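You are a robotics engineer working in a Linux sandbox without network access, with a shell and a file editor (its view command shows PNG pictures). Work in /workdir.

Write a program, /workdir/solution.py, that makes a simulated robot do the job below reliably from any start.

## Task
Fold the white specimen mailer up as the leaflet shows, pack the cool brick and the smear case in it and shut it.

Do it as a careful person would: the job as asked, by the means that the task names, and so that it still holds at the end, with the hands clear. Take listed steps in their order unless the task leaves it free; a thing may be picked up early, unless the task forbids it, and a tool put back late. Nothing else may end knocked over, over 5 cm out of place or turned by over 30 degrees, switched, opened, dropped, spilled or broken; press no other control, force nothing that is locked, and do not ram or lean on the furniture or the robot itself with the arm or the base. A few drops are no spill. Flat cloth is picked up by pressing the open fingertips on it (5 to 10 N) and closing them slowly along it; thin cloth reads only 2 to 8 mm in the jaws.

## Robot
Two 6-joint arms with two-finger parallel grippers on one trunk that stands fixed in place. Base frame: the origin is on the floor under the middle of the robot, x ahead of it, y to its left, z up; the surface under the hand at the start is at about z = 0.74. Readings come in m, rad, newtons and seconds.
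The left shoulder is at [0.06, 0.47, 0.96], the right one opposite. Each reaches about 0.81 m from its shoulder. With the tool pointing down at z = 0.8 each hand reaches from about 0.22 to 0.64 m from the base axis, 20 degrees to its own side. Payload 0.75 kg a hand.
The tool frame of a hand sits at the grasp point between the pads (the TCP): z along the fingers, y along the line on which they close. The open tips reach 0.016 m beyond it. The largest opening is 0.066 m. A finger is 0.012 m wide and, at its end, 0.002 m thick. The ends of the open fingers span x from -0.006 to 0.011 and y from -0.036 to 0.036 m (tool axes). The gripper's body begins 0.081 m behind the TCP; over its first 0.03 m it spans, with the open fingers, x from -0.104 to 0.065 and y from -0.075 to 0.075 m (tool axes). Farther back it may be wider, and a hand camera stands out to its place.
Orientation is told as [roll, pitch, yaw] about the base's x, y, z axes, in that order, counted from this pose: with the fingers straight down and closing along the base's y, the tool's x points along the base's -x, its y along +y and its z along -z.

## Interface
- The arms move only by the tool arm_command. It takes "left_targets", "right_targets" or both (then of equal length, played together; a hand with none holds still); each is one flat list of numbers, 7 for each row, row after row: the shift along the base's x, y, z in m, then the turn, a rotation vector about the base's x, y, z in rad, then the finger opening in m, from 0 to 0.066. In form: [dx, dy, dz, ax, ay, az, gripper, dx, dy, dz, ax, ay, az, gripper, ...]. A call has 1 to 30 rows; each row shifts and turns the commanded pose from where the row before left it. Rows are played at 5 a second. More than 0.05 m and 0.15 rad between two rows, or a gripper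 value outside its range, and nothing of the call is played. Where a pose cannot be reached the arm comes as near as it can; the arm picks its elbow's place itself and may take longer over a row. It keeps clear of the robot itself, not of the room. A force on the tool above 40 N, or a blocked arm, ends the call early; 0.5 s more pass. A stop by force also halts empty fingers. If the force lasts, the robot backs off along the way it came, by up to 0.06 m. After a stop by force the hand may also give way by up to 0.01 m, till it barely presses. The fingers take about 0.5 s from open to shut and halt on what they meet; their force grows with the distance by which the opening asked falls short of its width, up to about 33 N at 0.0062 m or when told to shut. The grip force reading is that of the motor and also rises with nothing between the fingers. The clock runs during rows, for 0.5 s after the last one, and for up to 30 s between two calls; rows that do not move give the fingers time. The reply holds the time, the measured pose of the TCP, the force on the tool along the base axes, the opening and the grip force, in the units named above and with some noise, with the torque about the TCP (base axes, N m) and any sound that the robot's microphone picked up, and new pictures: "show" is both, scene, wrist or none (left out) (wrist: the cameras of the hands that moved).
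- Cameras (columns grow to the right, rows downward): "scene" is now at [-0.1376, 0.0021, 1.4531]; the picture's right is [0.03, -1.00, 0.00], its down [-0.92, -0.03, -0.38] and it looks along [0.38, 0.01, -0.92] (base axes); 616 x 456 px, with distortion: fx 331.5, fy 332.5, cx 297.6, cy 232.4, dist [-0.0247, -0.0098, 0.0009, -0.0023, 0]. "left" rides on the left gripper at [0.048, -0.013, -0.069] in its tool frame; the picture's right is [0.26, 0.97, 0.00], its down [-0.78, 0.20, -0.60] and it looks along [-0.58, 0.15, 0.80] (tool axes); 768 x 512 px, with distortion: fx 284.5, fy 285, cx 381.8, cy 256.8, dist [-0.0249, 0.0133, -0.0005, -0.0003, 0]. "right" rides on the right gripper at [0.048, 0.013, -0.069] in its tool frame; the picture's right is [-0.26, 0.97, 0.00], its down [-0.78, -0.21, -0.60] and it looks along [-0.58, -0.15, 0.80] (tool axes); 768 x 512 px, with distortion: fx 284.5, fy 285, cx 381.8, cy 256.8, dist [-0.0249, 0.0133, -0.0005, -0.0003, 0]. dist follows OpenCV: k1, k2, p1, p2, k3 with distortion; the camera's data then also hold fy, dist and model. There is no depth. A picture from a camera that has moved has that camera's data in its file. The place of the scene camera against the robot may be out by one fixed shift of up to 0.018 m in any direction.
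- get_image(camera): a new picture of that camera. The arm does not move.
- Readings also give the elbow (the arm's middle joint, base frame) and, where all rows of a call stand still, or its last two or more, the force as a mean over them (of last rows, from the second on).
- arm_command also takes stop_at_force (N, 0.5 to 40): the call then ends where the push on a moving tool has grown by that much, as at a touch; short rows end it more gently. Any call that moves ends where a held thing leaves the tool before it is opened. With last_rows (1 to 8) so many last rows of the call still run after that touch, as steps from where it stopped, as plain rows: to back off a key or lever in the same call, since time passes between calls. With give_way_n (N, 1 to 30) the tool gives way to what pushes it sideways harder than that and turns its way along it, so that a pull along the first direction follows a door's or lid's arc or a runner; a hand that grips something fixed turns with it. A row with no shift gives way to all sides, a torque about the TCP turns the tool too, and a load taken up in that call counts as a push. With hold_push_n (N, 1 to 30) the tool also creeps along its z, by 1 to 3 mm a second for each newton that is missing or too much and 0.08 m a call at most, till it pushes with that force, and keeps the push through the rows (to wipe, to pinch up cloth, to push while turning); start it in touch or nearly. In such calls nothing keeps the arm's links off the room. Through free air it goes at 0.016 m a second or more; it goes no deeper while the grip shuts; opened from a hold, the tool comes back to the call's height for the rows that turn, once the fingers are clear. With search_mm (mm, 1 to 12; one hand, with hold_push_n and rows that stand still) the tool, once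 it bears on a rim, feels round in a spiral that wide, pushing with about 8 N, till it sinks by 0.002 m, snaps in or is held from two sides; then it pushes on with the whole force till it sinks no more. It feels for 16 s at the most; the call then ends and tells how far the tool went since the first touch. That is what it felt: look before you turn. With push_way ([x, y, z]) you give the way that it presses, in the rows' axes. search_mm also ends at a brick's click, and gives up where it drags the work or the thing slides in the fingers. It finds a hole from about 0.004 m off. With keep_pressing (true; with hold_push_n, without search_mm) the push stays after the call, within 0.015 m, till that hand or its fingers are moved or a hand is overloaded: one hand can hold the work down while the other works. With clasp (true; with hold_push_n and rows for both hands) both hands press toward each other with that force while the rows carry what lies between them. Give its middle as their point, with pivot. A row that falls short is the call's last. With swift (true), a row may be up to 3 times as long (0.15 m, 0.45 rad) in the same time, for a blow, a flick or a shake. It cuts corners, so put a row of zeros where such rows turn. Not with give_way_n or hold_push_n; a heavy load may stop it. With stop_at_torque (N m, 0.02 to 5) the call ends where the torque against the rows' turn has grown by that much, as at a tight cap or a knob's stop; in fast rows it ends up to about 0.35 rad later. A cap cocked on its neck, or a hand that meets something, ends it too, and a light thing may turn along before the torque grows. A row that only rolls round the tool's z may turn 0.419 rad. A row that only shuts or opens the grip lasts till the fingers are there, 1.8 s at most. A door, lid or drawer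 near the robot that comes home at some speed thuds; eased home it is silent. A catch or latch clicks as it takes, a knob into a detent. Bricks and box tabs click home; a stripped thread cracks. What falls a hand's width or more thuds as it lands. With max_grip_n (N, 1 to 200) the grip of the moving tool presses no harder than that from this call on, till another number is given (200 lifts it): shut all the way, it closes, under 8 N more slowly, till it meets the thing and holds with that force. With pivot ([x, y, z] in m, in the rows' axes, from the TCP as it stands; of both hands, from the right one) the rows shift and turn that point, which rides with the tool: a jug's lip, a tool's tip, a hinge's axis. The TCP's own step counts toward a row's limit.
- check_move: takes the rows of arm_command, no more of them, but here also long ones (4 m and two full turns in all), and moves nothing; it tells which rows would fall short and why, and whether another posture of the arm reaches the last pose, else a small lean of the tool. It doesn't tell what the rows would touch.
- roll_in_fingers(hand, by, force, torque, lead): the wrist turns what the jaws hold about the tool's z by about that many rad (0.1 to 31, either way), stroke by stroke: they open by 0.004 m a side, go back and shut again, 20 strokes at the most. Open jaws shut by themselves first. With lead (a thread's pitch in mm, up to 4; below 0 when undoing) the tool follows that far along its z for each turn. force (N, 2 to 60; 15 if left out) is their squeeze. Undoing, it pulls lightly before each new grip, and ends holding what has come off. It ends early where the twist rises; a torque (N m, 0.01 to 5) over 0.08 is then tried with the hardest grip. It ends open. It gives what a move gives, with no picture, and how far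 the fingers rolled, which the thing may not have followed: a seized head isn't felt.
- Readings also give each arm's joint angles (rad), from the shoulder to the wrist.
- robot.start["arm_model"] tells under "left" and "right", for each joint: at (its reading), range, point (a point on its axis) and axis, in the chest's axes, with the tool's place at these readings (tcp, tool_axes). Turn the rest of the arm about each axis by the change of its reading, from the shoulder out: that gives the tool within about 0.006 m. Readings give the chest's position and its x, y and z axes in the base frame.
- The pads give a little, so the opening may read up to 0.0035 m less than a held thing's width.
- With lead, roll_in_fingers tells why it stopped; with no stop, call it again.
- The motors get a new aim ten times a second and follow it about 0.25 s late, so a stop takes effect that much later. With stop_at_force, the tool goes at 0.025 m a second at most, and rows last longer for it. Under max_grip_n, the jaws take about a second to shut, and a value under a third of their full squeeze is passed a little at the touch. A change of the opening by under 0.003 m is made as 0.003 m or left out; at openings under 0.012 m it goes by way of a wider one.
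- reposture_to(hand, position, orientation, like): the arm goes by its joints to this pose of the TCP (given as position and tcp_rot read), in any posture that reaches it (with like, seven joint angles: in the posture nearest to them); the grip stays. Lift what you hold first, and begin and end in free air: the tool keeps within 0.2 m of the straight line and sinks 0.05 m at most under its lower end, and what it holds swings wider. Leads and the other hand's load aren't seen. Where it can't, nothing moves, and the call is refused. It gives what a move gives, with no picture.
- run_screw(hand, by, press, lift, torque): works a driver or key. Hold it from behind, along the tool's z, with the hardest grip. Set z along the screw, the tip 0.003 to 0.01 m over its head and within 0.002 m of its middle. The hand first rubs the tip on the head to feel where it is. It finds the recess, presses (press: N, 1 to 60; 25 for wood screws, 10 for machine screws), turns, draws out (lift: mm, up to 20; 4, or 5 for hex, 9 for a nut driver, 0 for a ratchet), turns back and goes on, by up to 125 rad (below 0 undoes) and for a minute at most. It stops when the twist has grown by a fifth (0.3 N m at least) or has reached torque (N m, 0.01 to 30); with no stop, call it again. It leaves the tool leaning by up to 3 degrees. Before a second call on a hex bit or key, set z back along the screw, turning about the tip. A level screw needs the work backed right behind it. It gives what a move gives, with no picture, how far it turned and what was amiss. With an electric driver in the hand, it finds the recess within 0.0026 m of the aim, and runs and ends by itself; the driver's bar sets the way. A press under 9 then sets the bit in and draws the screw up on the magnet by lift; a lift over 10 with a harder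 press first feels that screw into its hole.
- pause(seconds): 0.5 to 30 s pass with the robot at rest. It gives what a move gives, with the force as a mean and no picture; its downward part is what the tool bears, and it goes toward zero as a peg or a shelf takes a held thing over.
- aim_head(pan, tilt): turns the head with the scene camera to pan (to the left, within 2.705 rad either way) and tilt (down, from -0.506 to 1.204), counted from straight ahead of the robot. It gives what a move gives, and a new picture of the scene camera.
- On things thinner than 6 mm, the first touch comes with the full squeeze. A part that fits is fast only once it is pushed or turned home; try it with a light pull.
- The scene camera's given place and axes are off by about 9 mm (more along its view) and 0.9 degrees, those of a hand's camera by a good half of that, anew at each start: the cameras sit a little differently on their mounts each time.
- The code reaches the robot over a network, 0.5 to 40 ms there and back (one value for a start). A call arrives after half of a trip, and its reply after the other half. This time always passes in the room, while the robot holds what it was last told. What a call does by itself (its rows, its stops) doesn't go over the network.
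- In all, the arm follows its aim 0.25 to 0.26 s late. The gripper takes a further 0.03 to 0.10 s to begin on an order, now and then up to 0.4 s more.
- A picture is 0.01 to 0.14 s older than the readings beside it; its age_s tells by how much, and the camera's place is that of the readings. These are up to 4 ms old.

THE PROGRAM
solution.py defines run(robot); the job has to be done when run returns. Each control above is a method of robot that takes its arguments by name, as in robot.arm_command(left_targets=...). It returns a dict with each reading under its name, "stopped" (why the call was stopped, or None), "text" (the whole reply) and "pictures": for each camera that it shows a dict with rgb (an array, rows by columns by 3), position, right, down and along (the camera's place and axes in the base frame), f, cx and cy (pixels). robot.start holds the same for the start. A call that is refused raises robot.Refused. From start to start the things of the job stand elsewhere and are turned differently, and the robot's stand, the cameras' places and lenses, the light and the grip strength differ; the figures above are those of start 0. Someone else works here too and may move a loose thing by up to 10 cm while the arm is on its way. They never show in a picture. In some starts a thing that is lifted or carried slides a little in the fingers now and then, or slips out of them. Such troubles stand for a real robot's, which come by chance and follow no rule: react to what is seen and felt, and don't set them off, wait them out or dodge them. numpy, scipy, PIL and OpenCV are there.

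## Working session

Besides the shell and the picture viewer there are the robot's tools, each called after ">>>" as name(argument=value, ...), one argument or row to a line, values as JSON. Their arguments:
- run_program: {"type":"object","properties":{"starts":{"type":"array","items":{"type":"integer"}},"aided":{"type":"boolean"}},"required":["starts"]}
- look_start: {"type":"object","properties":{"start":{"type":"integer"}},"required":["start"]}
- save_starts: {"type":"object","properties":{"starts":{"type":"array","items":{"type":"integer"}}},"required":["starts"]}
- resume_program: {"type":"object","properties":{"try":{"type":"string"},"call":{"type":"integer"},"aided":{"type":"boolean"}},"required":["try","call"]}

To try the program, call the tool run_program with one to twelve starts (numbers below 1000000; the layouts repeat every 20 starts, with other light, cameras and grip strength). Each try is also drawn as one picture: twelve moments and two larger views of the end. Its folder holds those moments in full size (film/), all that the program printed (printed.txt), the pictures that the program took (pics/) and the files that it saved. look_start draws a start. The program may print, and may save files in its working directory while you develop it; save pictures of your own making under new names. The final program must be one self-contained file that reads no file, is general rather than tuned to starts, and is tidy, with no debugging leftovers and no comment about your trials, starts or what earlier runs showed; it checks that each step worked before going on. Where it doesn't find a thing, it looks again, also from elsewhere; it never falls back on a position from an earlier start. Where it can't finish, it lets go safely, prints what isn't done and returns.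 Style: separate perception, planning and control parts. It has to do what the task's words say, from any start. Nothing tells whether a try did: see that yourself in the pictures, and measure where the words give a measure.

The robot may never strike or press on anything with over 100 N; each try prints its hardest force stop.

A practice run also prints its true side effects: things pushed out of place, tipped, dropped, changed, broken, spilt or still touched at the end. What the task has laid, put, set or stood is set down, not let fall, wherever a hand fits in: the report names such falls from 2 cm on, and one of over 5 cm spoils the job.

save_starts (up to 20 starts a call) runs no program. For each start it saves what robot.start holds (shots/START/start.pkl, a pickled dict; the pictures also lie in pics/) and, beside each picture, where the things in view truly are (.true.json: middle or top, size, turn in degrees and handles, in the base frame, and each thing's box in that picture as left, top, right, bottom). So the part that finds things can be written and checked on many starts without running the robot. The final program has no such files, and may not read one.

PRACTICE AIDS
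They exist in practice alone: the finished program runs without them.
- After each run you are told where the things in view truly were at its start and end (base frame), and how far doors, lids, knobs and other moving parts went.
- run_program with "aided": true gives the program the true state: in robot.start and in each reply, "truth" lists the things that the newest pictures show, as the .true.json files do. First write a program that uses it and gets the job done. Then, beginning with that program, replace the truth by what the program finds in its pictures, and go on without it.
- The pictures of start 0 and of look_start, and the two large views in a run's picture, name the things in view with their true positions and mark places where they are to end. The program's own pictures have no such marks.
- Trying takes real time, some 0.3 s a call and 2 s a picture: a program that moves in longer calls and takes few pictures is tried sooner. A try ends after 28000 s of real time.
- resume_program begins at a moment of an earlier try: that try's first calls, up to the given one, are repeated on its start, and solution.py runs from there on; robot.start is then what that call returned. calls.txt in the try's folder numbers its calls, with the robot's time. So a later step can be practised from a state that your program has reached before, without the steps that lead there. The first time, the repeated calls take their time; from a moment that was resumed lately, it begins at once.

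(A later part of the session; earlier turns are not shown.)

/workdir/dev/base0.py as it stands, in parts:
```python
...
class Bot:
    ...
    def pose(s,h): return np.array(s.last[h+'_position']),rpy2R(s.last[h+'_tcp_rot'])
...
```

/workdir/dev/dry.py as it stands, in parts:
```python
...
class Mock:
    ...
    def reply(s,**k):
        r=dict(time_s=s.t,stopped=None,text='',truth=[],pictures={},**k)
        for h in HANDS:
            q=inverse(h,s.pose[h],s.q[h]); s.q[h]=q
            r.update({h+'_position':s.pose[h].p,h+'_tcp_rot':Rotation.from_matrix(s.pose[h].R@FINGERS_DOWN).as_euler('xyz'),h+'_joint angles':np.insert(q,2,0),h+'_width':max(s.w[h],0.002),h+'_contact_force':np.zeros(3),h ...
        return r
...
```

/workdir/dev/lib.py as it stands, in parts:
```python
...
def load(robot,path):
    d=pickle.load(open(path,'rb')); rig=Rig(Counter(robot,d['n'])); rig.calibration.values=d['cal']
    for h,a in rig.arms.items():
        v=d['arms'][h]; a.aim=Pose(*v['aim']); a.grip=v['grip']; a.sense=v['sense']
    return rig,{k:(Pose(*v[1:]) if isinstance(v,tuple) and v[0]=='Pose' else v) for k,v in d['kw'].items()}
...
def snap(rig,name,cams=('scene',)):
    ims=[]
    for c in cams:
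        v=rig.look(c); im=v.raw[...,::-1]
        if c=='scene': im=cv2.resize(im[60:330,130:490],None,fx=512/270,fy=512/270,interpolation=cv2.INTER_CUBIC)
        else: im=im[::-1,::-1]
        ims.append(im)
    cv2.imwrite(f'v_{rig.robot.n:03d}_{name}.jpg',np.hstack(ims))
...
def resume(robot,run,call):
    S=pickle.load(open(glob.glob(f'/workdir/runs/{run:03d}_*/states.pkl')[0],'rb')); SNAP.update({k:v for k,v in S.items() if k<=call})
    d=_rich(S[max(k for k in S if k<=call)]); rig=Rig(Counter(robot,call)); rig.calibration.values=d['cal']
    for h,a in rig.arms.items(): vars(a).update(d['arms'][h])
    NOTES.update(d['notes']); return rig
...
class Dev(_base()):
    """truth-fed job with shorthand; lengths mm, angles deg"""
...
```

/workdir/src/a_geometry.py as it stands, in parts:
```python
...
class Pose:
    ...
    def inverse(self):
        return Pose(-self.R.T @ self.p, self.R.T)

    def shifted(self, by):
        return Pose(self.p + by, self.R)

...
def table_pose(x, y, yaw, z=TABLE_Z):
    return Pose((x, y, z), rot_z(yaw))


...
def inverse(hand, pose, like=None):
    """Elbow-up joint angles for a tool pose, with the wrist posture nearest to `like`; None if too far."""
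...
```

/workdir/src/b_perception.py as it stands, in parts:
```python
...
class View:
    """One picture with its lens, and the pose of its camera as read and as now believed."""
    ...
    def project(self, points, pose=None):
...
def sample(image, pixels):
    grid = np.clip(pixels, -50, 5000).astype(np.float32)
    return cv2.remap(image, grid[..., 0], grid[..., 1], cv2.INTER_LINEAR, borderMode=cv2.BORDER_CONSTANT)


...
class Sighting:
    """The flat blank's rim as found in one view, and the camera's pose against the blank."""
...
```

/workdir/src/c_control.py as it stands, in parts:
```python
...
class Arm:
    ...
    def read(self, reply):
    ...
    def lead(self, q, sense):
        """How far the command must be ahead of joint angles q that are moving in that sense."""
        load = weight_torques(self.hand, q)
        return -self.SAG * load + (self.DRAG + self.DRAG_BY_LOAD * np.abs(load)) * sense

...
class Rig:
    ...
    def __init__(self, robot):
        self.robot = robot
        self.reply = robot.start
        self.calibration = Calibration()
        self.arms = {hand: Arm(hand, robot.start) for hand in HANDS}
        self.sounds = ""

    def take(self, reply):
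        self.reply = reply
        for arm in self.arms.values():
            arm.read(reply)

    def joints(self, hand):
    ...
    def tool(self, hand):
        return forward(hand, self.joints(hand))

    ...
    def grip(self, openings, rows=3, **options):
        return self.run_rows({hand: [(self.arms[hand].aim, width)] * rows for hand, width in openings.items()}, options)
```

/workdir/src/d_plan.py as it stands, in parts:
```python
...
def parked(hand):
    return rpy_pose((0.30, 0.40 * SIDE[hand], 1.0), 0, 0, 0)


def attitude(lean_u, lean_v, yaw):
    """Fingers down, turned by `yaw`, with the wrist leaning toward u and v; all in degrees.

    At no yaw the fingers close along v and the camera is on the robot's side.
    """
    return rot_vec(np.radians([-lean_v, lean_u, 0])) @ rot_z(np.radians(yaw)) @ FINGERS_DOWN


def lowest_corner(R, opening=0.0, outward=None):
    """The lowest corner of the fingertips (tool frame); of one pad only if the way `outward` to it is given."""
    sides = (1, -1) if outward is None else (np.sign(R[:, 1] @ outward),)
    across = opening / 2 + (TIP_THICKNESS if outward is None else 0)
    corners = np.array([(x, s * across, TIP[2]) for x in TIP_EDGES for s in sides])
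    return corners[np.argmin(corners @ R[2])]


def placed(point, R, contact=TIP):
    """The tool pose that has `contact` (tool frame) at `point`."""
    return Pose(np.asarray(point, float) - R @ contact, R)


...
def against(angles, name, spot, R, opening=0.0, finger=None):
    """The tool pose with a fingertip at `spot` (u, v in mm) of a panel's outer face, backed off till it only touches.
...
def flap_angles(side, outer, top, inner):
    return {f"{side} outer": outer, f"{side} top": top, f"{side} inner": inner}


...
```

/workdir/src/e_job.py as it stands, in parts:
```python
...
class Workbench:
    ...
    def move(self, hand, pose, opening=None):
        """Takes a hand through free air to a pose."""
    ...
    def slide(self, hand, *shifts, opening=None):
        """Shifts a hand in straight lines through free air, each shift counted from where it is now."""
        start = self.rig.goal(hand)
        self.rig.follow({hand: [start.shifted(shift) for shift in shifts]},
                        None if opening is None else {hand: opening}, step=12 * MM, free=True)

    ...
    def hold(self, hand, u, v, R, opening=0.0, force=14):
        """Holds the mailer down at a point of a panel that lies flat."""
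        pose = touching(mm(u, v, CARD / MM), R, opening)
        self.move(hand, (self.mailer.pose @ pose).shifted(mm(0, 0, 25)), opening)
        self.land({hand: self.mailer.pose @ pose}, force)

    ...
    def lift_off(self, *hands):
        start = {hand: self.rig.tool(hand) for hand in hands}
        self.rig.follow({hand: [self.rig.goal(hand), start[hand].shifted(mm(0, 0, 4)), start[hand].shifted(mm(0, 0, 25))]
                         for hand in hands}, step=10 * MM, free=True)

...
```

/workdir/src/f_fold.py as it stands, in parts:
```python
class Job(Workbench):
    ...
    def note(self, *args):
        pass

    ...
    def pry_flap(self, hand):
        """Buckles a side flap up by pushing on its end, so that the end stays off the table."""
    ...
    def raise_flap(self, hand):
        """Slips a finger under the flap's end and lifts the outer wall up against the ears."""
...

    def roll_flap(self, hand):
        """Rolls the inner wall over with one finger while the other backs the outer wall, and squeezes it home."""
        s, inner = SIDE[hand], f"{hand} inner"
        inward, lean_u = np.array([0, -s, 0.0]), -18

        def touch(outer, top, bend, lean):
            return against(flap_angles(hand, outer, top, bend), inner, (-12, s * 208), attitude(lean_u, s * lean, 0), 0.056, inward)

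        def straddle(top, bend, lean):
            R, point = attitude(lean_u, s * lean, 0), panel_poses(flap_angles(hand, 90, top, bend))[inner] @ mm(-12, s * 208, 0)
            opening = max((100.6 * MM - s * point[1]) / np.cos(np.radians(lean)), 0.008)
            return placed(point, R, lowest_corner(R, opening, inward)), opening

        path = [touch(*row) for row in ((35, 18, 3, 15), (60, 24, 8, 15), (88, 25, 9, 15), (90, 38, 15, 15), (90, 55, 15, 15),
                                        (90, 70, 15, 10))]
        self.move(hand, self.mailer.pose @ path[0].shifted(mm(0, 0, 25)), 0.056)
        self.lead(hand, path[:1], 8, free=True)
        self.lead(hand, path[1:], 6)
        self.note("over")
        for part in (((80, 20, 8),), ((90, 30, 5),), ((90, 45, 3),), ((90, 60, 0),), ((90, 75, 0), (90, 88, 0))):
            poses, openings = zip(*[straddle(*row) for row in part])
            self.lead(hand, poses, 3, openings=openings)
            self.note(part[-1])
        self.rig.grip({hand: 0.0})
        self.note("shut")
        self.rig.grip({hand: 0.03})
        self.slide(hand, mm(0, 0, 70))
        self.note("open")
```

View /tmp/a.png

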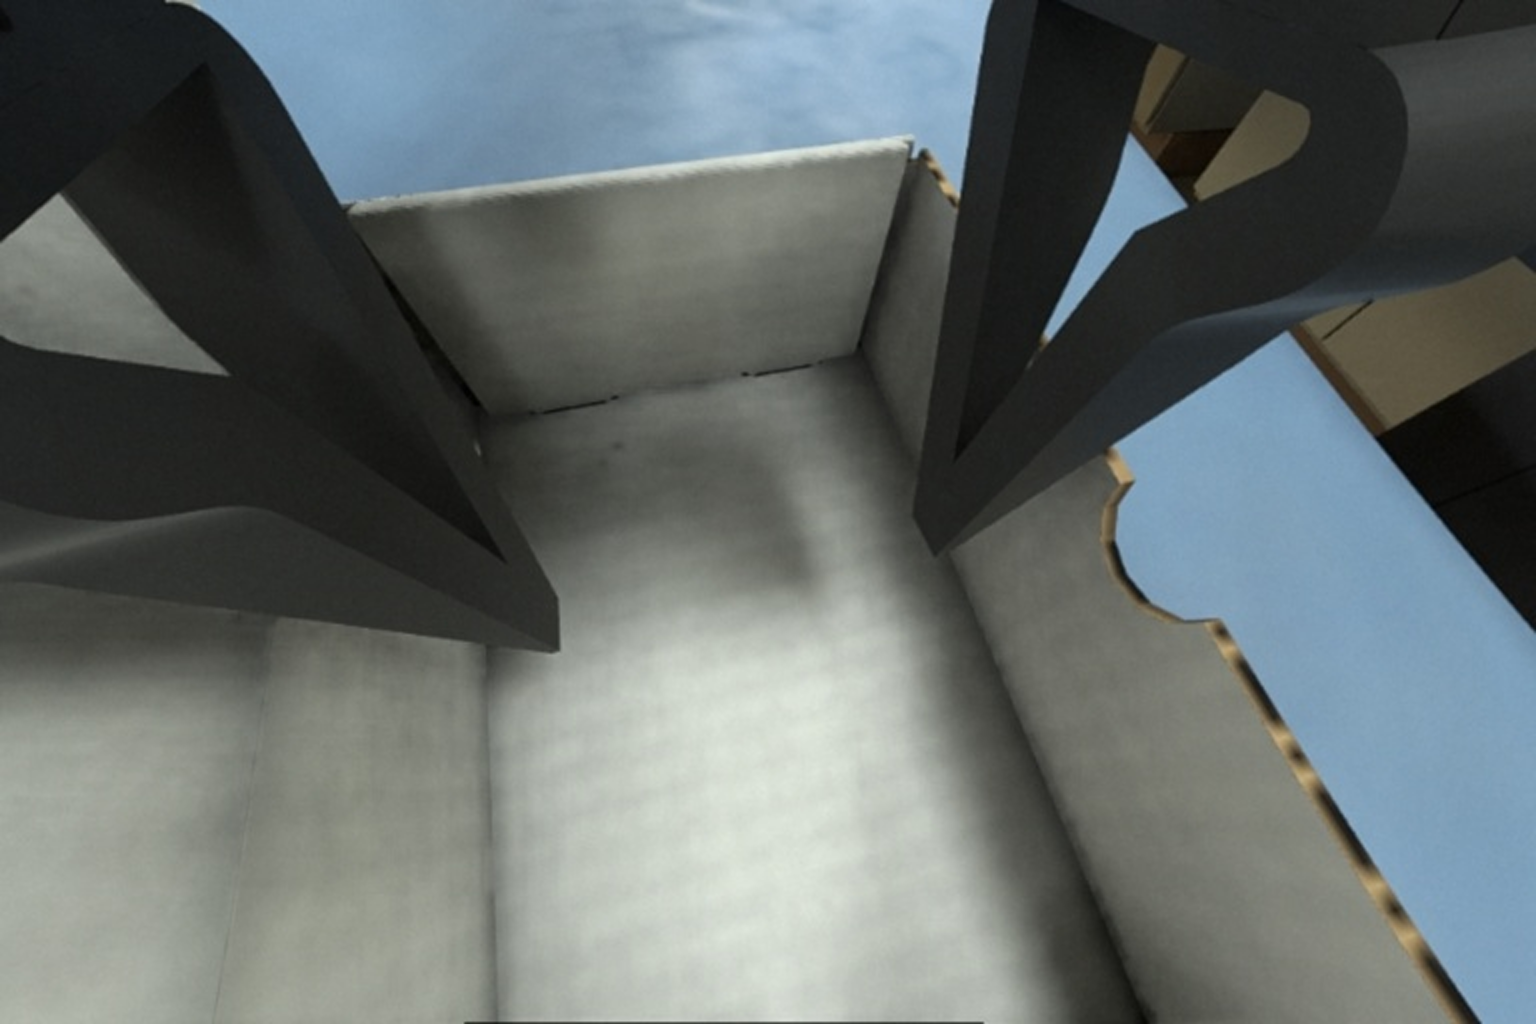

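```bash
cd /workdir && cat runs/006_start12/pics/040_right.json | head -c 900; echo; cat > /tmp/t.py <<'E'
exec(open('/workdir/dev/lib.py').read())
from PIL import Image
def fileview(path):
    j=json.load(open(path+'.json')); j['rgb']=np.array(Image.open(path+'.png').convert('RGB'))
    cam=path.split('_')[-1]
    return View(cam,j)
B=table_pose(0.336,0.004,np.radians(2))
rows=[]
for n in ('040_right','037_right','044_right'):
    v=fileview('/workdir/runs/006_start12/pics/'+n); s=Sighting(v,B); v.pose=s.camera; print(n,s.good,s.camera.p)
    us=np.arange(60,-60,-0.2)*MM
    a=sample(v.raw.astype(np.float32),v.project(np.stack([*np.meshgrid(us,np.arange(-80,-105,-0.2)*MM,indexing='ij'),np.full((600,125),CARD)],-1)))
    b=sample(v.raw.astype(np.float32),v.project(np.stack([*np.meshgrid(us,np.arange(-205,-230,-0.2)*MM,indexing='ij'),np.full((600,125),CARD)],-1)))
    for im in (a,b):
        for k in range(0,125,25): im[:12,k]=(255,0,0); im[295:305,k]=(255,0,0)
    rows+=[a,b]
    print('slot',a[130:170].mean((0,2))[30:90:2].round(0))
cv2.imwrite('/tmp/a.png',cv2.resize(np.hstack(rows)[...,::-1],None,fx=2,fy=2))
E
python3 /tmp/t.py
```

```text
{"position": [0.2334, -0.1208, 0.8932], "right": [-0.0898, 0.9709, 0.2217], "down": [0.6441, -0.1131, 0.7565], "along": [0.7596, 0.2108, -0.6153], "f": 284.5, "cx": 381.8, "cy": 256.8, "fy": 285.0, "dist": [-0.0249, 0.0133, -0.0005, -0.0003, 0], "model": "radial", "age_s": 0.094}
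040_right True [-0.11 -0.12  0.15]
slot [219. 218. 217. 217. 216. 216. 217. 217. 216. 197. 174. 133.  95.  83.  75.  78.  80.  79.  79.  80.  96. 119. 152. 185. 194. 199. 196. 194. 192. 191.]
037_right True [-0.07 -0.14  0.24]
slot [232. 231. 231. 230. 230. 231. 232. 229. 220. 201. 170. 135. 109.  95.  90.  91.  92.  92.  94. 100. 116. 144. 175. 200. 214. 218. 216. 214. 212. 210.]
044_right True [ 0.04 -0.32  0.2 ]
slot [222. 222. 223. 223. 222. 220. 215. 206. 193. 174. 152. 127. 103.  82.  68.  61.  62.  71.  85. 103. 123. 144. 164. 181. 195. 203. 207. 209. 208. 206.][ WARN:0@0.632] global loadsave.cpp:1063 imwrite_ Unsupported depth image for selected encoder is fallbacked to CV_8U.
```

View /tmp/a.png

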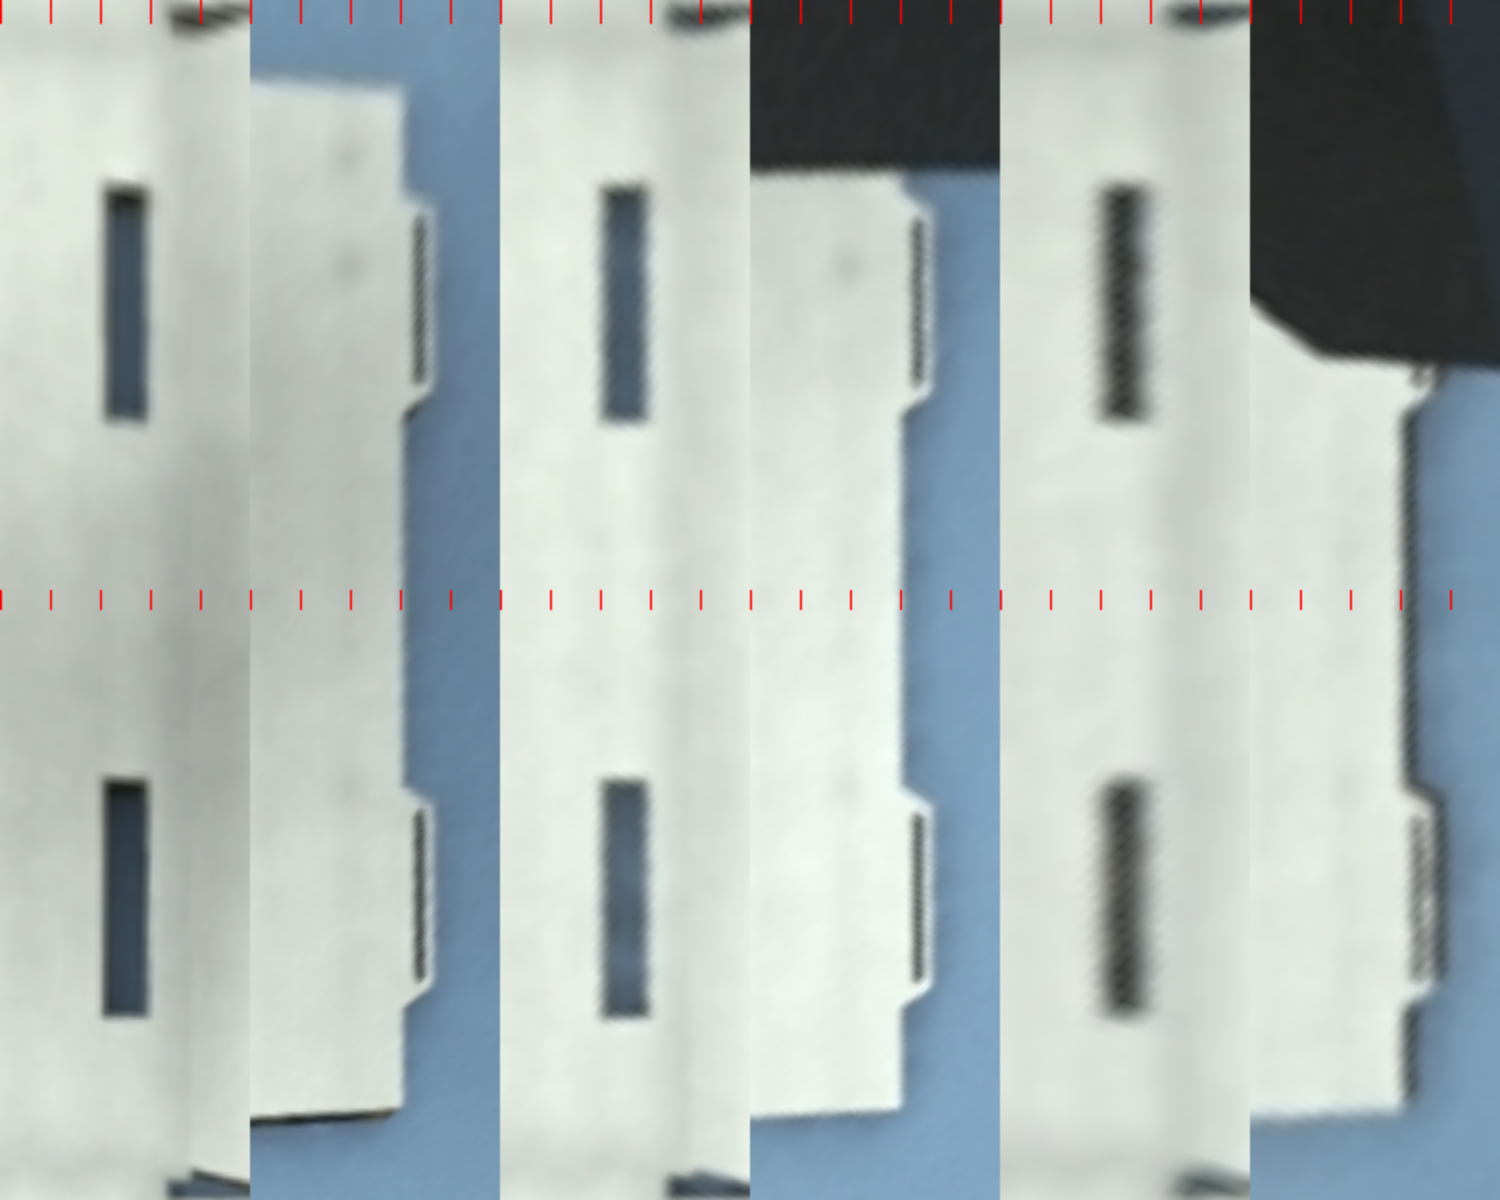

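```bash
cd /workdir && cat > solution.py <<'E'
exec(open('/workdir/dev/lib.py').read())
def run(robot):
    rig=resume(robot,60,260); d=Dev(rig)
    hand='right'; s=SIDE[hand]; d.watch=hand; R=attitude(-18,0,0); d.see()
    def S(z): return placed(mm(-5,s*95,z),R)
    for g in (8,16):
        d.lead(hand,[S(28)],6,openings=[0.02],free=True)
        rig.grip({hand:0.0},max_grip_n=g); d.note('shut',g)
        for z in (20,14,8):
            d.lead(hand,[S(z)],2,[(0,0,-g*0.8)]); d.note(z)
        rig.grip({hand:0.02},max_grip_n=200); d.note('open')
E
python3 dev/dry.py | grep -v RI=
```

```text
dry ok 12 calls 0.1 s
```

>>> resume_program(
  try="060_start12",
  call=260,
  aided=true,
)

```text
start 12: the program ran to its end; ended at 591 s after 23 calls; force stops 1, the hardest at 43 N; side effects: post box is still touched; post box right inner is still touched; picture: runs/061_start12/film.png
truly, at the start (base frame, m): white specimen mailer middle [0.336, 0.004, 0.741], turned -88.0 degrees; cool brick middle [0.305, 0.377, 0.748], turned -115.0 degrees; white specimen mailer inside top [0.34, 0.004, 0.743], turned -88.0 degrees; smear case middle [0.434, -0.285, 0.748], turned 118.0 degrees; white specimen mailer left inner wall middle [0.328, 0.195, 0.741], turned to 0.0 degrees (shut 90.0, open 0.0); white specimen mailer left wall top middle [0.329, 0.164, 0.741], turned to 0.0 degrees (shut 90.0, open 0.0); white specimen mailer left outer wall middle [0.331, 0.131, 0.741], turned to -0.0 degrees (shut 90.0, open 0.0); white specimen mailer left back ear middle [0.415, 0.127, 0.741], turned to 0.0 degrees (shut 90.0, open 0.0); white specimen mailer left front ear middle [0.247, 0.12, 0.741], turned to -0.0 degrees (shut 90.0, open 0.0);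 white specimen mailer left lid wing middle [0.502, 0.119, 0.741], turned to 0.0 degrees (shut 90.0, open 0.0); white specimen mailer right front ear middle [0.257, -0.119, 0.741], turned to -0.0 degrees (shut 90.0, open 0.0); white specimen mailer back wall middle [0.421, 0.007, 0.741], turned to -0.0 degrees (shut 90.0, open 0.0); white specimen mailer right outer wall middle [0.341, -0.123, 0.741], turned to -0.0 degrees (shut 90.0, open 0.0); white specimen mailer front wall middle [0.251, 0.0, 0.741], turned to 0.0 degrees (shut 90.0, open 0.0); white specimen mailer right wall top middle [0.342, -0.156, 0.741], turned to 0.0 degrees (shut 90.0, open 0.0); white specimen mailer right inner wall middle [0.344, -0.188, 0.741], turned to 0.0 degrees (shut 90.0, open 0.0)
truly, at the end (base frame, m): white specimen mailer middle [0.402, 0.012, 0.741], turned -86.0 degrees; cool brick middle [0.305, 0.377, 0.748], turned -115.0 degrees; white specimen mailer inside top [0.406, 0.013, 0.743], turned -86.0 degrees; smear case middle [0.363, -0.47, 0.748], turned -180.0 degrees; white specimen mailer right outer wall middle [0.409, -0.086, 0.771], turned to 89.6 degrees (shut 90.0, open 0.0); white specimen mailer right inner wall middle [0.409, -0.079, 0.772], turned to 99.2 degrees (shut 90.0, open 0.0); white specimen mailer right front ear middle [0.376, -0.085, 0.77], turned to 89.5 degrees (shut 90.0, open 0.0); white specimen mailer right wall top middle [0.409, -0.083, 0.8], turned to 80.7 degrees (shut 90.0, open 0.0); white specimen mailer left front ear middle [0.362, 0.105, 0.77], turned to 89.9 degrees (shut 90.0, open 0.0); white specimen mailer front wall middle [0.344, 0.008, 0.77], turned to 88.0 degrees (shut 90.0, open 0.0); white specimen mailer left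 back ear middle [0.427, 0.109, 0.77], turned to 90.9 degrees (shut 90.0, open 0.0); white specimen mailer back wall middle [0.459, 0.017, 0.771], turned to 88.0 degrees (shut 90.0, open 0.0); white specimen mailer left outer wall middle [0.392, 0.14, 0.742], turned to 0.1 degrees (shut 90.0, open 0.0); white specimen mailer left wall top middle [0.39, 0.172, 0.742], turned to 0.2 degrees (shut 90.0, open 0.0); white specimen mailer right lid wing middle [0.491, -0.089, 0.851], turned to 5.5 degrees (shut 90.0, open 0.0); white specimen mailer lid middle [0.484, 0.018, 0.849], turned to -23.7 degrees (shut 90.0, open 0.0)
truly, parts that move: white specimen mailer left inner wall turns from 90 (shut) to 0 (open) degrees: 0 at the start, 0 to 0 on the way, 0 at the end; white specimen mailer left wall top turns from 90 (shut) to 0 (open) degrees: 0 at the start, 0 to 0.2 on the way, 0.2 at the end; white specimen mailer left outer wall turns from 90 (shut) to 0 (open) degrees: -0 at the start, -0 to 0.1 on the way, 0.1 at the end; white specimen mailer left back ear turns from 90 (shut) to 0 (open) degrees: 0 at the start, 0 to 90.9 on the way, 90.9 at the end; white specimen mailer left front ear turns from 90 (shut) to 0 (open) degrees: -0 at the start, -0 to 90 on the way, 89.9 at the end; white specimen mailer left lid wing turns from 90 (shut) to 0 (open) degrees: 0 at the start, 0 to 0 on the way, 0 at the end; white specimen mailer right front ear turns from 90 (shut) to 0 (open) degrees: -0 at the start, -0 to 90.2 on the way, 89.5 at the end; white specimen mailer back wall turns from 90 (shut) to 0 (open) degrees: -0 at the start, -0 to 88 on the way, 88 at the end
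box [402.5  12. ] 4.1
#264 shut 8 [ -2.9 -95.9  29.8] F[0. 2. 0.] w8.6 back=86.8 front=86.8 LBE=90.9 LFE=89.9 lid=-23.6 RFE=89.9 RI=110.5 RO=90.3 RT=69.5 RW=5.6 n12 [401, 12, 741] -86.0 
  <265 arm_command> heard: click, click
#266 20 [ -2.3 -95.8  26.8] F[ 1.  1. 15.] w9.0 RI=100.1 RT=80.3 n12 [401, 12, 741] -86.0 
#268 14 [ -2.4 -96.1  20.2] F[ 1. -1. 17.] w9.4 back=87.7 front=87.8 n12 [401, 12, 741] -86.0 
#270 8 [ -2.  -95.9  14.1] F[ 1. -0. 17.] w9.4  n12 [401, 12, 741] -86.0 
#272 open [ -1.5 -96.1  13.7] F[-0.  0. -0.] w19.9 RI=99.0 RO=89.6 n12 [401, 12, 741] -86.0 
#275 shut 16 [ -3.3 -95.5  28. ] F[ 1. -0.  0.] w8.6 RI=100.1 RO=90.3 n12 [402, 12, 741] -86.0 
#277 20 [ -2.6 -95.4  27.4] F[-3. -4. 26.] w8.6  n12 [402, 12, 741] -86.0 
#279 14 [ -2.3 -95.2  25.5] F[-4. -6. 29.] w9.0  n12 [402, 12, 741] -86.0 
#281 8 [ -1.3 -95.4  20.3] F[-4. -5. 31.] w9.0  n12 [402, 12, 741] -86.0 
  <282 arm_command> stops so far: 1, the hardest at 43 N stopped in row 2 (right hand): the force on the tool passed its limit at 43 N (the readings are from after the stop)
#283 open [  -6.1 -100.2    4.8] F[-1.  1.  5.] w19.5 RI=99.2 RO=89.6 n12 [402, 12, 741] -86.0
```

```bash
cd /workdir && python3 - <<'E'
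p='src/f_fold.py'; s=open(p).read()
i=s.index("    def roll_flap")
s=s[:i]+'''    def roll_flap(self, hand):
        """Rolls the inner wall over and down with one finger while the other backs the outer wall."""
        s, inner = SIDE[hand], f"{hand} inner"
        inward, lean_u = np.array([0, -s, 0.0]), -18

        def touch(outer, top, bend, lean):
            return against(flap_angles(hand, outer, top, bend), inner, (-12, s * 208), attitude(lean_u, s * lean, 0), 0.056, inward)

        def astride(v, z, outside, lean=0):
            R, opening = attitude(lean_u, s * lean, 0), (outside - v) * MM / np.cos(np.radians(lean))
            return placed(mm(-12, s * v, z), R, lowest_corner(R, opening, inward)), opening

        path = [touch(*row) for row in ((35, 18, 3, 15), (60, 24, 8, 15), (88, 25, 9, 15), (90, 38, 15, 15), (90, 55, 15, 15),
                                        (90, 70, 15, 10))]
        self.move(hand, self.mailer.pose @ path[0].shifted(mm(0, 0, 25)), 0.056)
        self.lead(hand, path[:1], 8, free=True)
        self.lead(hand, path[1:], 6)
        self.note("over")
        poses, openings = zip(*[astride(*row) for row in (
            (47, 54, 100.6, 8), (52, 38, 101, 5), (55, 24, 104), (55, 14, 104), (57, 6, 104), (68, 6, 102), (76, 6, 101),
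            (85, 6, 100))])
        self.lead(hand, poses, 3, openings=openings)
        self.note("down")

    def latch_flap(self, hand):
        """Squeezes the double wall lightly and strokes it downward till both tabs have clicked into their slots."""
        def stroke(z):
            return placed(mm(-5, SIDE[hand] * 95, z), attitude(-18, 0, 0))

        self.rig.sounds.clear()
        for squeeze in (8, 11, 14):
            self.lead(hand, [stroke(30)], 6, openings=[0.016], free=True)
            self.rig.grip({hand: 0.0}, max_grip_n=squeeze)
            self.lead(hand, [stroke(21)], 2, [(0, 0, -0.8 * squeeze)])
            self.lead(hand, [self.mailer.pose.inverse() @ self.rig.tool(hand)], 4)
            self.rig.grip({hand: 0.02}, max_grip_n=200)
            self.note("stroked")
            if self.rig.sounds.count("click") >= 2:
                break
        self.slide(hand, mm(0, 0, 55))
        self.mailer.angles.update(flap_angles(hand, 90, 81, 99))

    def fold_side(self, hand):
        s = SIDE[hand]
        self.hold(OTHER[hand], -15, -s * 32, attitude(0, -s * 22, -s * 90))
        self.pry_flap(hand)
        self.raise_flap(hand)
        self.roll_flap(hand)
        self.latch_flap(hand)
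        self.lift_off(OTHER[hand])
'''
open(p,'w').write(s)
p='src/c_control.py'; s=open(p).read()
s=s.replace('self.sounds = ""','self.sounds = []')
s=s.replace('''        self.reply = reply
        for arm''','''        self.reply = reply
        for heard in re.findall(r"heard: (.*)", reply["text"]):
            self.sounds += heard.split(", ")
        for arm''')
open(p,'w').write(s)
E
cat runs/057_start12/solution.py; cat > solution.py <<'E'
exec(open('/workdir/dev/lib.py').read())
def run(robot):
    rig=resume(robot,56,210); d=Dev(rig)
    for hand in ('right','left'):
        d.watch=hand; d.see(); d.fold_side(hand); d.move(hand,parked(hand))
    d.move('right',parked('right')); d.see(); snap(rig,'end')
E
python3 dev/dry.py
```

```text
exec(open('/workdir/dev/lib.py').read())
def run(robot):
    rig=resume(robot,56,210); d=Dev(rig)
    hand='right'; s=SIDE[hand]; other=OTHER[hand]; d.watch=hand
    d.hold(other,-15,-s*32,attitude(0,-s*22,-s*90)); d.see()
    d.pry_flap(hand); d.see('right top'); d.raise_flap(hand); d.see('right outer','right top','right inner','front','back')
    d.snaps=True; d.cams=(hand,)
    d.roll_flap(hand)
    d.lift_off('left'); d.move('right',parked('right')); d.see('right outer','right top','right inner','front','back'); snap(rig,'end')
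    a=rig.arms['right']; T=rig.goal('right'); rig.follow({'right':[T.shifted(M(80,0,0))]},step=0.004,stop_at_force=0.5); print(rig.reply['stopped'],a.reading.p*1000)
    d.wait(1); print(a.reading.p*1000); p0=a.aim.p.copy()
    rig.follow({'right':[rig.goal('right').shifted(M(0,0,20)),rig.goal('right').shifted(M(20,10,20))]},step=0.004); p1=a.aim.p.copy(); a.learn(); print('aim was off by',(a.aim.p-p1)*1000)
  ! ['fold_side:282', 'roll_flap:256'] right hand -1 body/RI=-11
  ! ['fold_side:283', 'latch_flap:266'] right body/RI=-7
  ! ['fold_side:283', 'latch_flap:268'] right body/RI=0
  ! ['fold_side:283', 'latch_flap:269'] right body/RI=0
  ! ['fold_side:283', 'latch_flap:266'] right body/RI=4
  ! ['fold_side:283', 'latch_flap:268'] right body/RI=0
  ! ['fold_side:283', 'latch_flap:269'] right body/RI=0
  ! ['fold_side:283', 'latch_flap:266'] right body/RI=4
  ! ['fold_side:283', 'latch_flap:268'] right body/RI=0
  ! ['fold_side:283', 'latch_flap:269'] right body/RI=0
  ! ['hold:60', 'move:33'] right hand -4
  ! ['hold:61', 'land:53'] right hand -4
  ! ['hold:61', 'land:54'] right hand -0 body/RW=5
  ! ['fold_side:282', 'roll_flap:256'] left hand -1 body/LI=-11
  ! ['fold_side:283', 'latch_flap:266'] left body/LI=-7
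  ! ['fold_side:283', 'latch_flap:268'] left body/LI=0
  ! ['fold_side:283', 'latch_flap:269'] left body/LI=0
  ! ['fold_side:283', 'latch_flap:266'] left body/LI=4
  ! ['fold_side:283', 'latch_flap:268'] left body/LI=0
  ! ['fold_side:283', 'latch_flap:269'] left body/LI=0
  ! ['fold_side:283', 'latch_flap:266'] left body/LI=4
  ! ['fold_side:283', 'latch_flap:268'] left body/LI=0
  ! ['fold_side:283', 'latch_flap:269'] left body/LI=0
  ! ['fold_side:284', 'lift_off:70'] right body/RW=5
dry ok 79 calls 1.3 s
```

```bash
cd /workdir && sed -i 's/self.hold(OTHER\[hand\], -15, -s \* 32,/self.hold(OTHER[hand], -15, -s * 38,/' src/f_fold.py && echo '        self.move(OTHER[hand], parked(OTHER[hand]))' >> src/f_fold.py && cat > solution.py <<'E'
exec(open('/workdir/dev/lib.py').read())
def run(robot):
    rig=resume(robot,56,210); d=Dev(rig)
    for hand in ('right','left'):
        d.watch=hand; d.see(); d.fold_side(hand)
    d.move('left',parked('left')); d.see(); snap(rig,'end')
E
python3 dev/dry.py | grep -v 'I='
```

```text
  ! ['hold:61', 'land:54'] left body/LW=5
  ! ['fold_side:284', 'lift_off:70'] left body/LW=5
  ! ['hold:61', 'land:54'] right body/RW=4
  ! ['fold_side:284', 'lift_off:70'] right body/RW=4
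dry ok 79 calls 1.2 s
```

>>> resume_program(
  try="056_start12",
  call=210,
  aided=true,
)

```text
start 12: the program ran to its end; ended at 670 s after 85 calls; force stops 0; side effects: none; picture: runs/062_start12/film.png
truly, at the start (base frame, m): white specimen mailer middle [0.336, 0.004, 0.741], turned -88.0 degrees; cool brick middle [0.305, 0.377, 0.748], turned -115.0 degrees; white specimen mailer inside top [0.34, 0.004, 0.743], turned -88.0 degrees; smear case middle [0.434, -0.285, 0.748], turned 118.0 degrees; white specimen mailer left inner wall middle [0.328, 0.195, 0.741], turned to 0.0 degrees (shut 90.0, open 0.0); white specimen mailer left wall top middle [0.329, 0.164, 0.741], turned to 0.0 degrees (shut 90.0, open 0.0); white specimen mailer left outer wall middle [0.331, 0.131, 0.741], turned to -0.0 degrees (shut 90.0, open 0.0); white specimen mailer left back ear middle [0.415, 0.127, 0.741], turned to 0.0 degrees (shut 90.0, open 0.0); white specimen mailer left front ear middle [0.247, 0.12, 0.741], turned to -0.0 degrees (shut 90.0, open 0.0); white specimen mailer left lid wing middle [0.502, 0.119, 0.741], turned to 0.0 degrees (shut 90.0, open 0.0); white specimen mailer right front ear middle [0.257, -0.119, 0.741], turned to -0.0 degrees (shut 90.0, open 0.0); white specimen mailer back wall middle [0.421, 0.007, 0.741], turned to -0.0 degrees (shut 90.0, open 0.0); white specimen mailer right outer wall middle [0.341, -0.123, 0.741], turned to -0.0 degrees (shut 90.0, open 0.0); white specimen mailer front wall middle [0.251, 0.0, 0.741], turned to 0.0 degrees (shut 90.0, open 0.0); white specimen mailer right wall top middle [0.342, -0.156, 0.741], turned to 0.0 degrees (shut 90.0, open 0.0); white specimen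 mailer right inner wall middle [0.344, -0.188, 0.741], turned to 0.0 degrees (shut 90.0, open 0.0)
truly, at the end (base frame, m): white specimen mailer middle [0.4, 0.008, 0.741], turned -87.0 degrees; cool brick middle [0.305, 0.377, 0.748], turned -115.0 degrees; white specimen mailer inside top [0.404, 0.009, 0.743], turned -87.0 degrees; smear case middle [0.363, -0.47, 0.748], turned -180.0 degrees; white specimen mailer left lid wing middle [0.474, 0.121, 0.85], turned to -0.0 degrees (shut 90.0, open 0.0); white specimen mailer left wall top middle [0.394, 0.103, 0.8], turned to 80.5 degrees (shut 90.0, open 0.0); white specimen mailer left front ear middle [0.362, 0.101, 0.77], turned to 89.5 degrees (shut 90.0, open 0.0); white specimen mailer right lid wing middle [0.485, -0.095, 0.851], turned to 5.5 degrees (shut 90.0, open 0.0); white specimen mailer right wall top middle [0.405, -0.087, 0.8], turned to 81.1 degrees (shut 90.0, open 0.0); white specimen mailer left outer wall middle [0.394, 0.107, 0.771], turned to 89.6 degrees (shut 90.0, open 0.0); white specimen mailer left inner wall middle [0.394, 0.1, 0.772], turned to 98.7 degrees (shut 90.0, open 0.0); white specimen mailer left back ear middle [0.426, 0.105, 0.77], turned to 89.5 degrees (shut 90.0, open 0.0); white specimen mailer right outer wall middle [0.405, -0.09, 0.771], turned to 89.6 degrees (shut 90.0, open 0.0); white specimen mailer right inner wall middle [0.405, -0.083, 0.772], turned to 98.1 degrees (shut 90.0, open 0.0); white specimen mailer tuck flap middle [0.514, 0.015, 0.922], turned to -0.0 degrees (shut 90.0, open 0.0)
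truly, parts that move: white specimen mailer left inner wall turns from 90 (shut) to 0 (open) degrees: 0 at the start, 0 to 109 on the way, 98.7 at the end; white specimen mailer left wall top turns from 90 (shut) to 0 (open) degrees: 0 at the start, 0 to 80.6 on the way, 80.5 at the end; white specimen mailer left outer wall turns from 90 (shut) to 0 (open) degrees: -0 at the start, -0 to 90.4 on the way, 89.6 at the end; white specimen mailer left back ear turns from 90 (shut) to 0 (open) degrees: 0 at the start, 0 to 91 on the way, 89.5 at the end; white specimen mailer left front ear turns from 90 (shut) to 0 (open) degrees: -0 at the start, -0 to 90.1 on the way, 89.5 at the end; white specimen mailer left lid wing turns from 90 (shut) to 0 (open) degrees: 0 at the start, 0 to 0 on the way, -0 at the end; white specimen mailer right front ear turns from 90 (shut) to 0 (open) degrees: -0 at the start, -0 to 90 on the way, 90 at the end; white specimen mailer back wall turns from 90 (shut) to 0 (open) degrees: -0 at the start, -0 to 88.9 on the way, 88.9 at the end
box [401.8   8.8] 2.9
#221 pried [  -4.8 -174.9   56.6] F[-1. -6.  1.] w40.6 back=87.3 front=87.0 LBE=90.9 LFE=90.0 RBE=90.4 RFE=89.8 RI=15.2 RT=37.8 RW=5.6 n12 [400, 11, 741] -87.0 
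#228 up [ -2.3 -43.7 109.8] F[-2. -4.  2.] w39.8 lid=-23.1 RI=12.2 RO=90.4 RT=36.5 n12 [400, 11, 741] -87.0 
#236 over [ -8.  -76.5  66.9] F[-3. -5.  2.] w55.8 RI=14.4 n12 [400, 11, 741] -87.0 
  <237 arm_command> stopped in row 27 (right hand): the held thing left the tool
#239 down [ -5.1 -91.6  10.5] F[ 2.  3. -4.] w13.3 RI=105.2 n12 [400, 11, 741] -86.0 
#245 stroked [ -2.6 -89.7  26.3] F[ 0.  0. -3.] w19.9  n11 [400, 11, 741] -87.0 
  <248 arm_command> heard: click, click
#251 stroked [ -2.9 -94.1  23.5] F[1. 2. 0.] w19.9  n11 [400, 11, 741] -87.0 
box [401.5  10.7] 3.4
#265 pried [ -7.  175.3  54.8] F[-2.  6.  2.] w40.6 front=87.9 LI=26.5 LT=25.6 RI=98.1 RT=81.1 n12 [400, 8, 741] -87.0 
#272 up [ -4.3  44.9 110.1] F[-3.  4.  2.] w39.8 LI=23.5 LO=90.4 LT=24.9 n11 [400, 8, 741] -87.0 
#280 over [-8.8 76.6 65.9] F[-1.  4.  2.] w56.2 LI=26.1 LT=57.4 n11 [400, 8, 741] -87.0 
  <281 arm_command> stopped in row 27 (left hand): the held thing left the tool
#283 down [-6.9 89.8 10.7] F[ 2. -4. -6.] w14.4 back=88.0 LBE=89.5 LI=102.5 LO=89.4 LT=71.4 n11 [400, 8, 741] -87.0 
  <286 arm_command> heard: click, click
#289 stroked [-2.4 92.4 25.6] F[ 0. -1. -2.] w20.3 back=88.8 front=88.9 LI=98.7 LT=80.5 n11 [399, 8, 741] -87.0 
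box [401.3   8. ] 3.3
```

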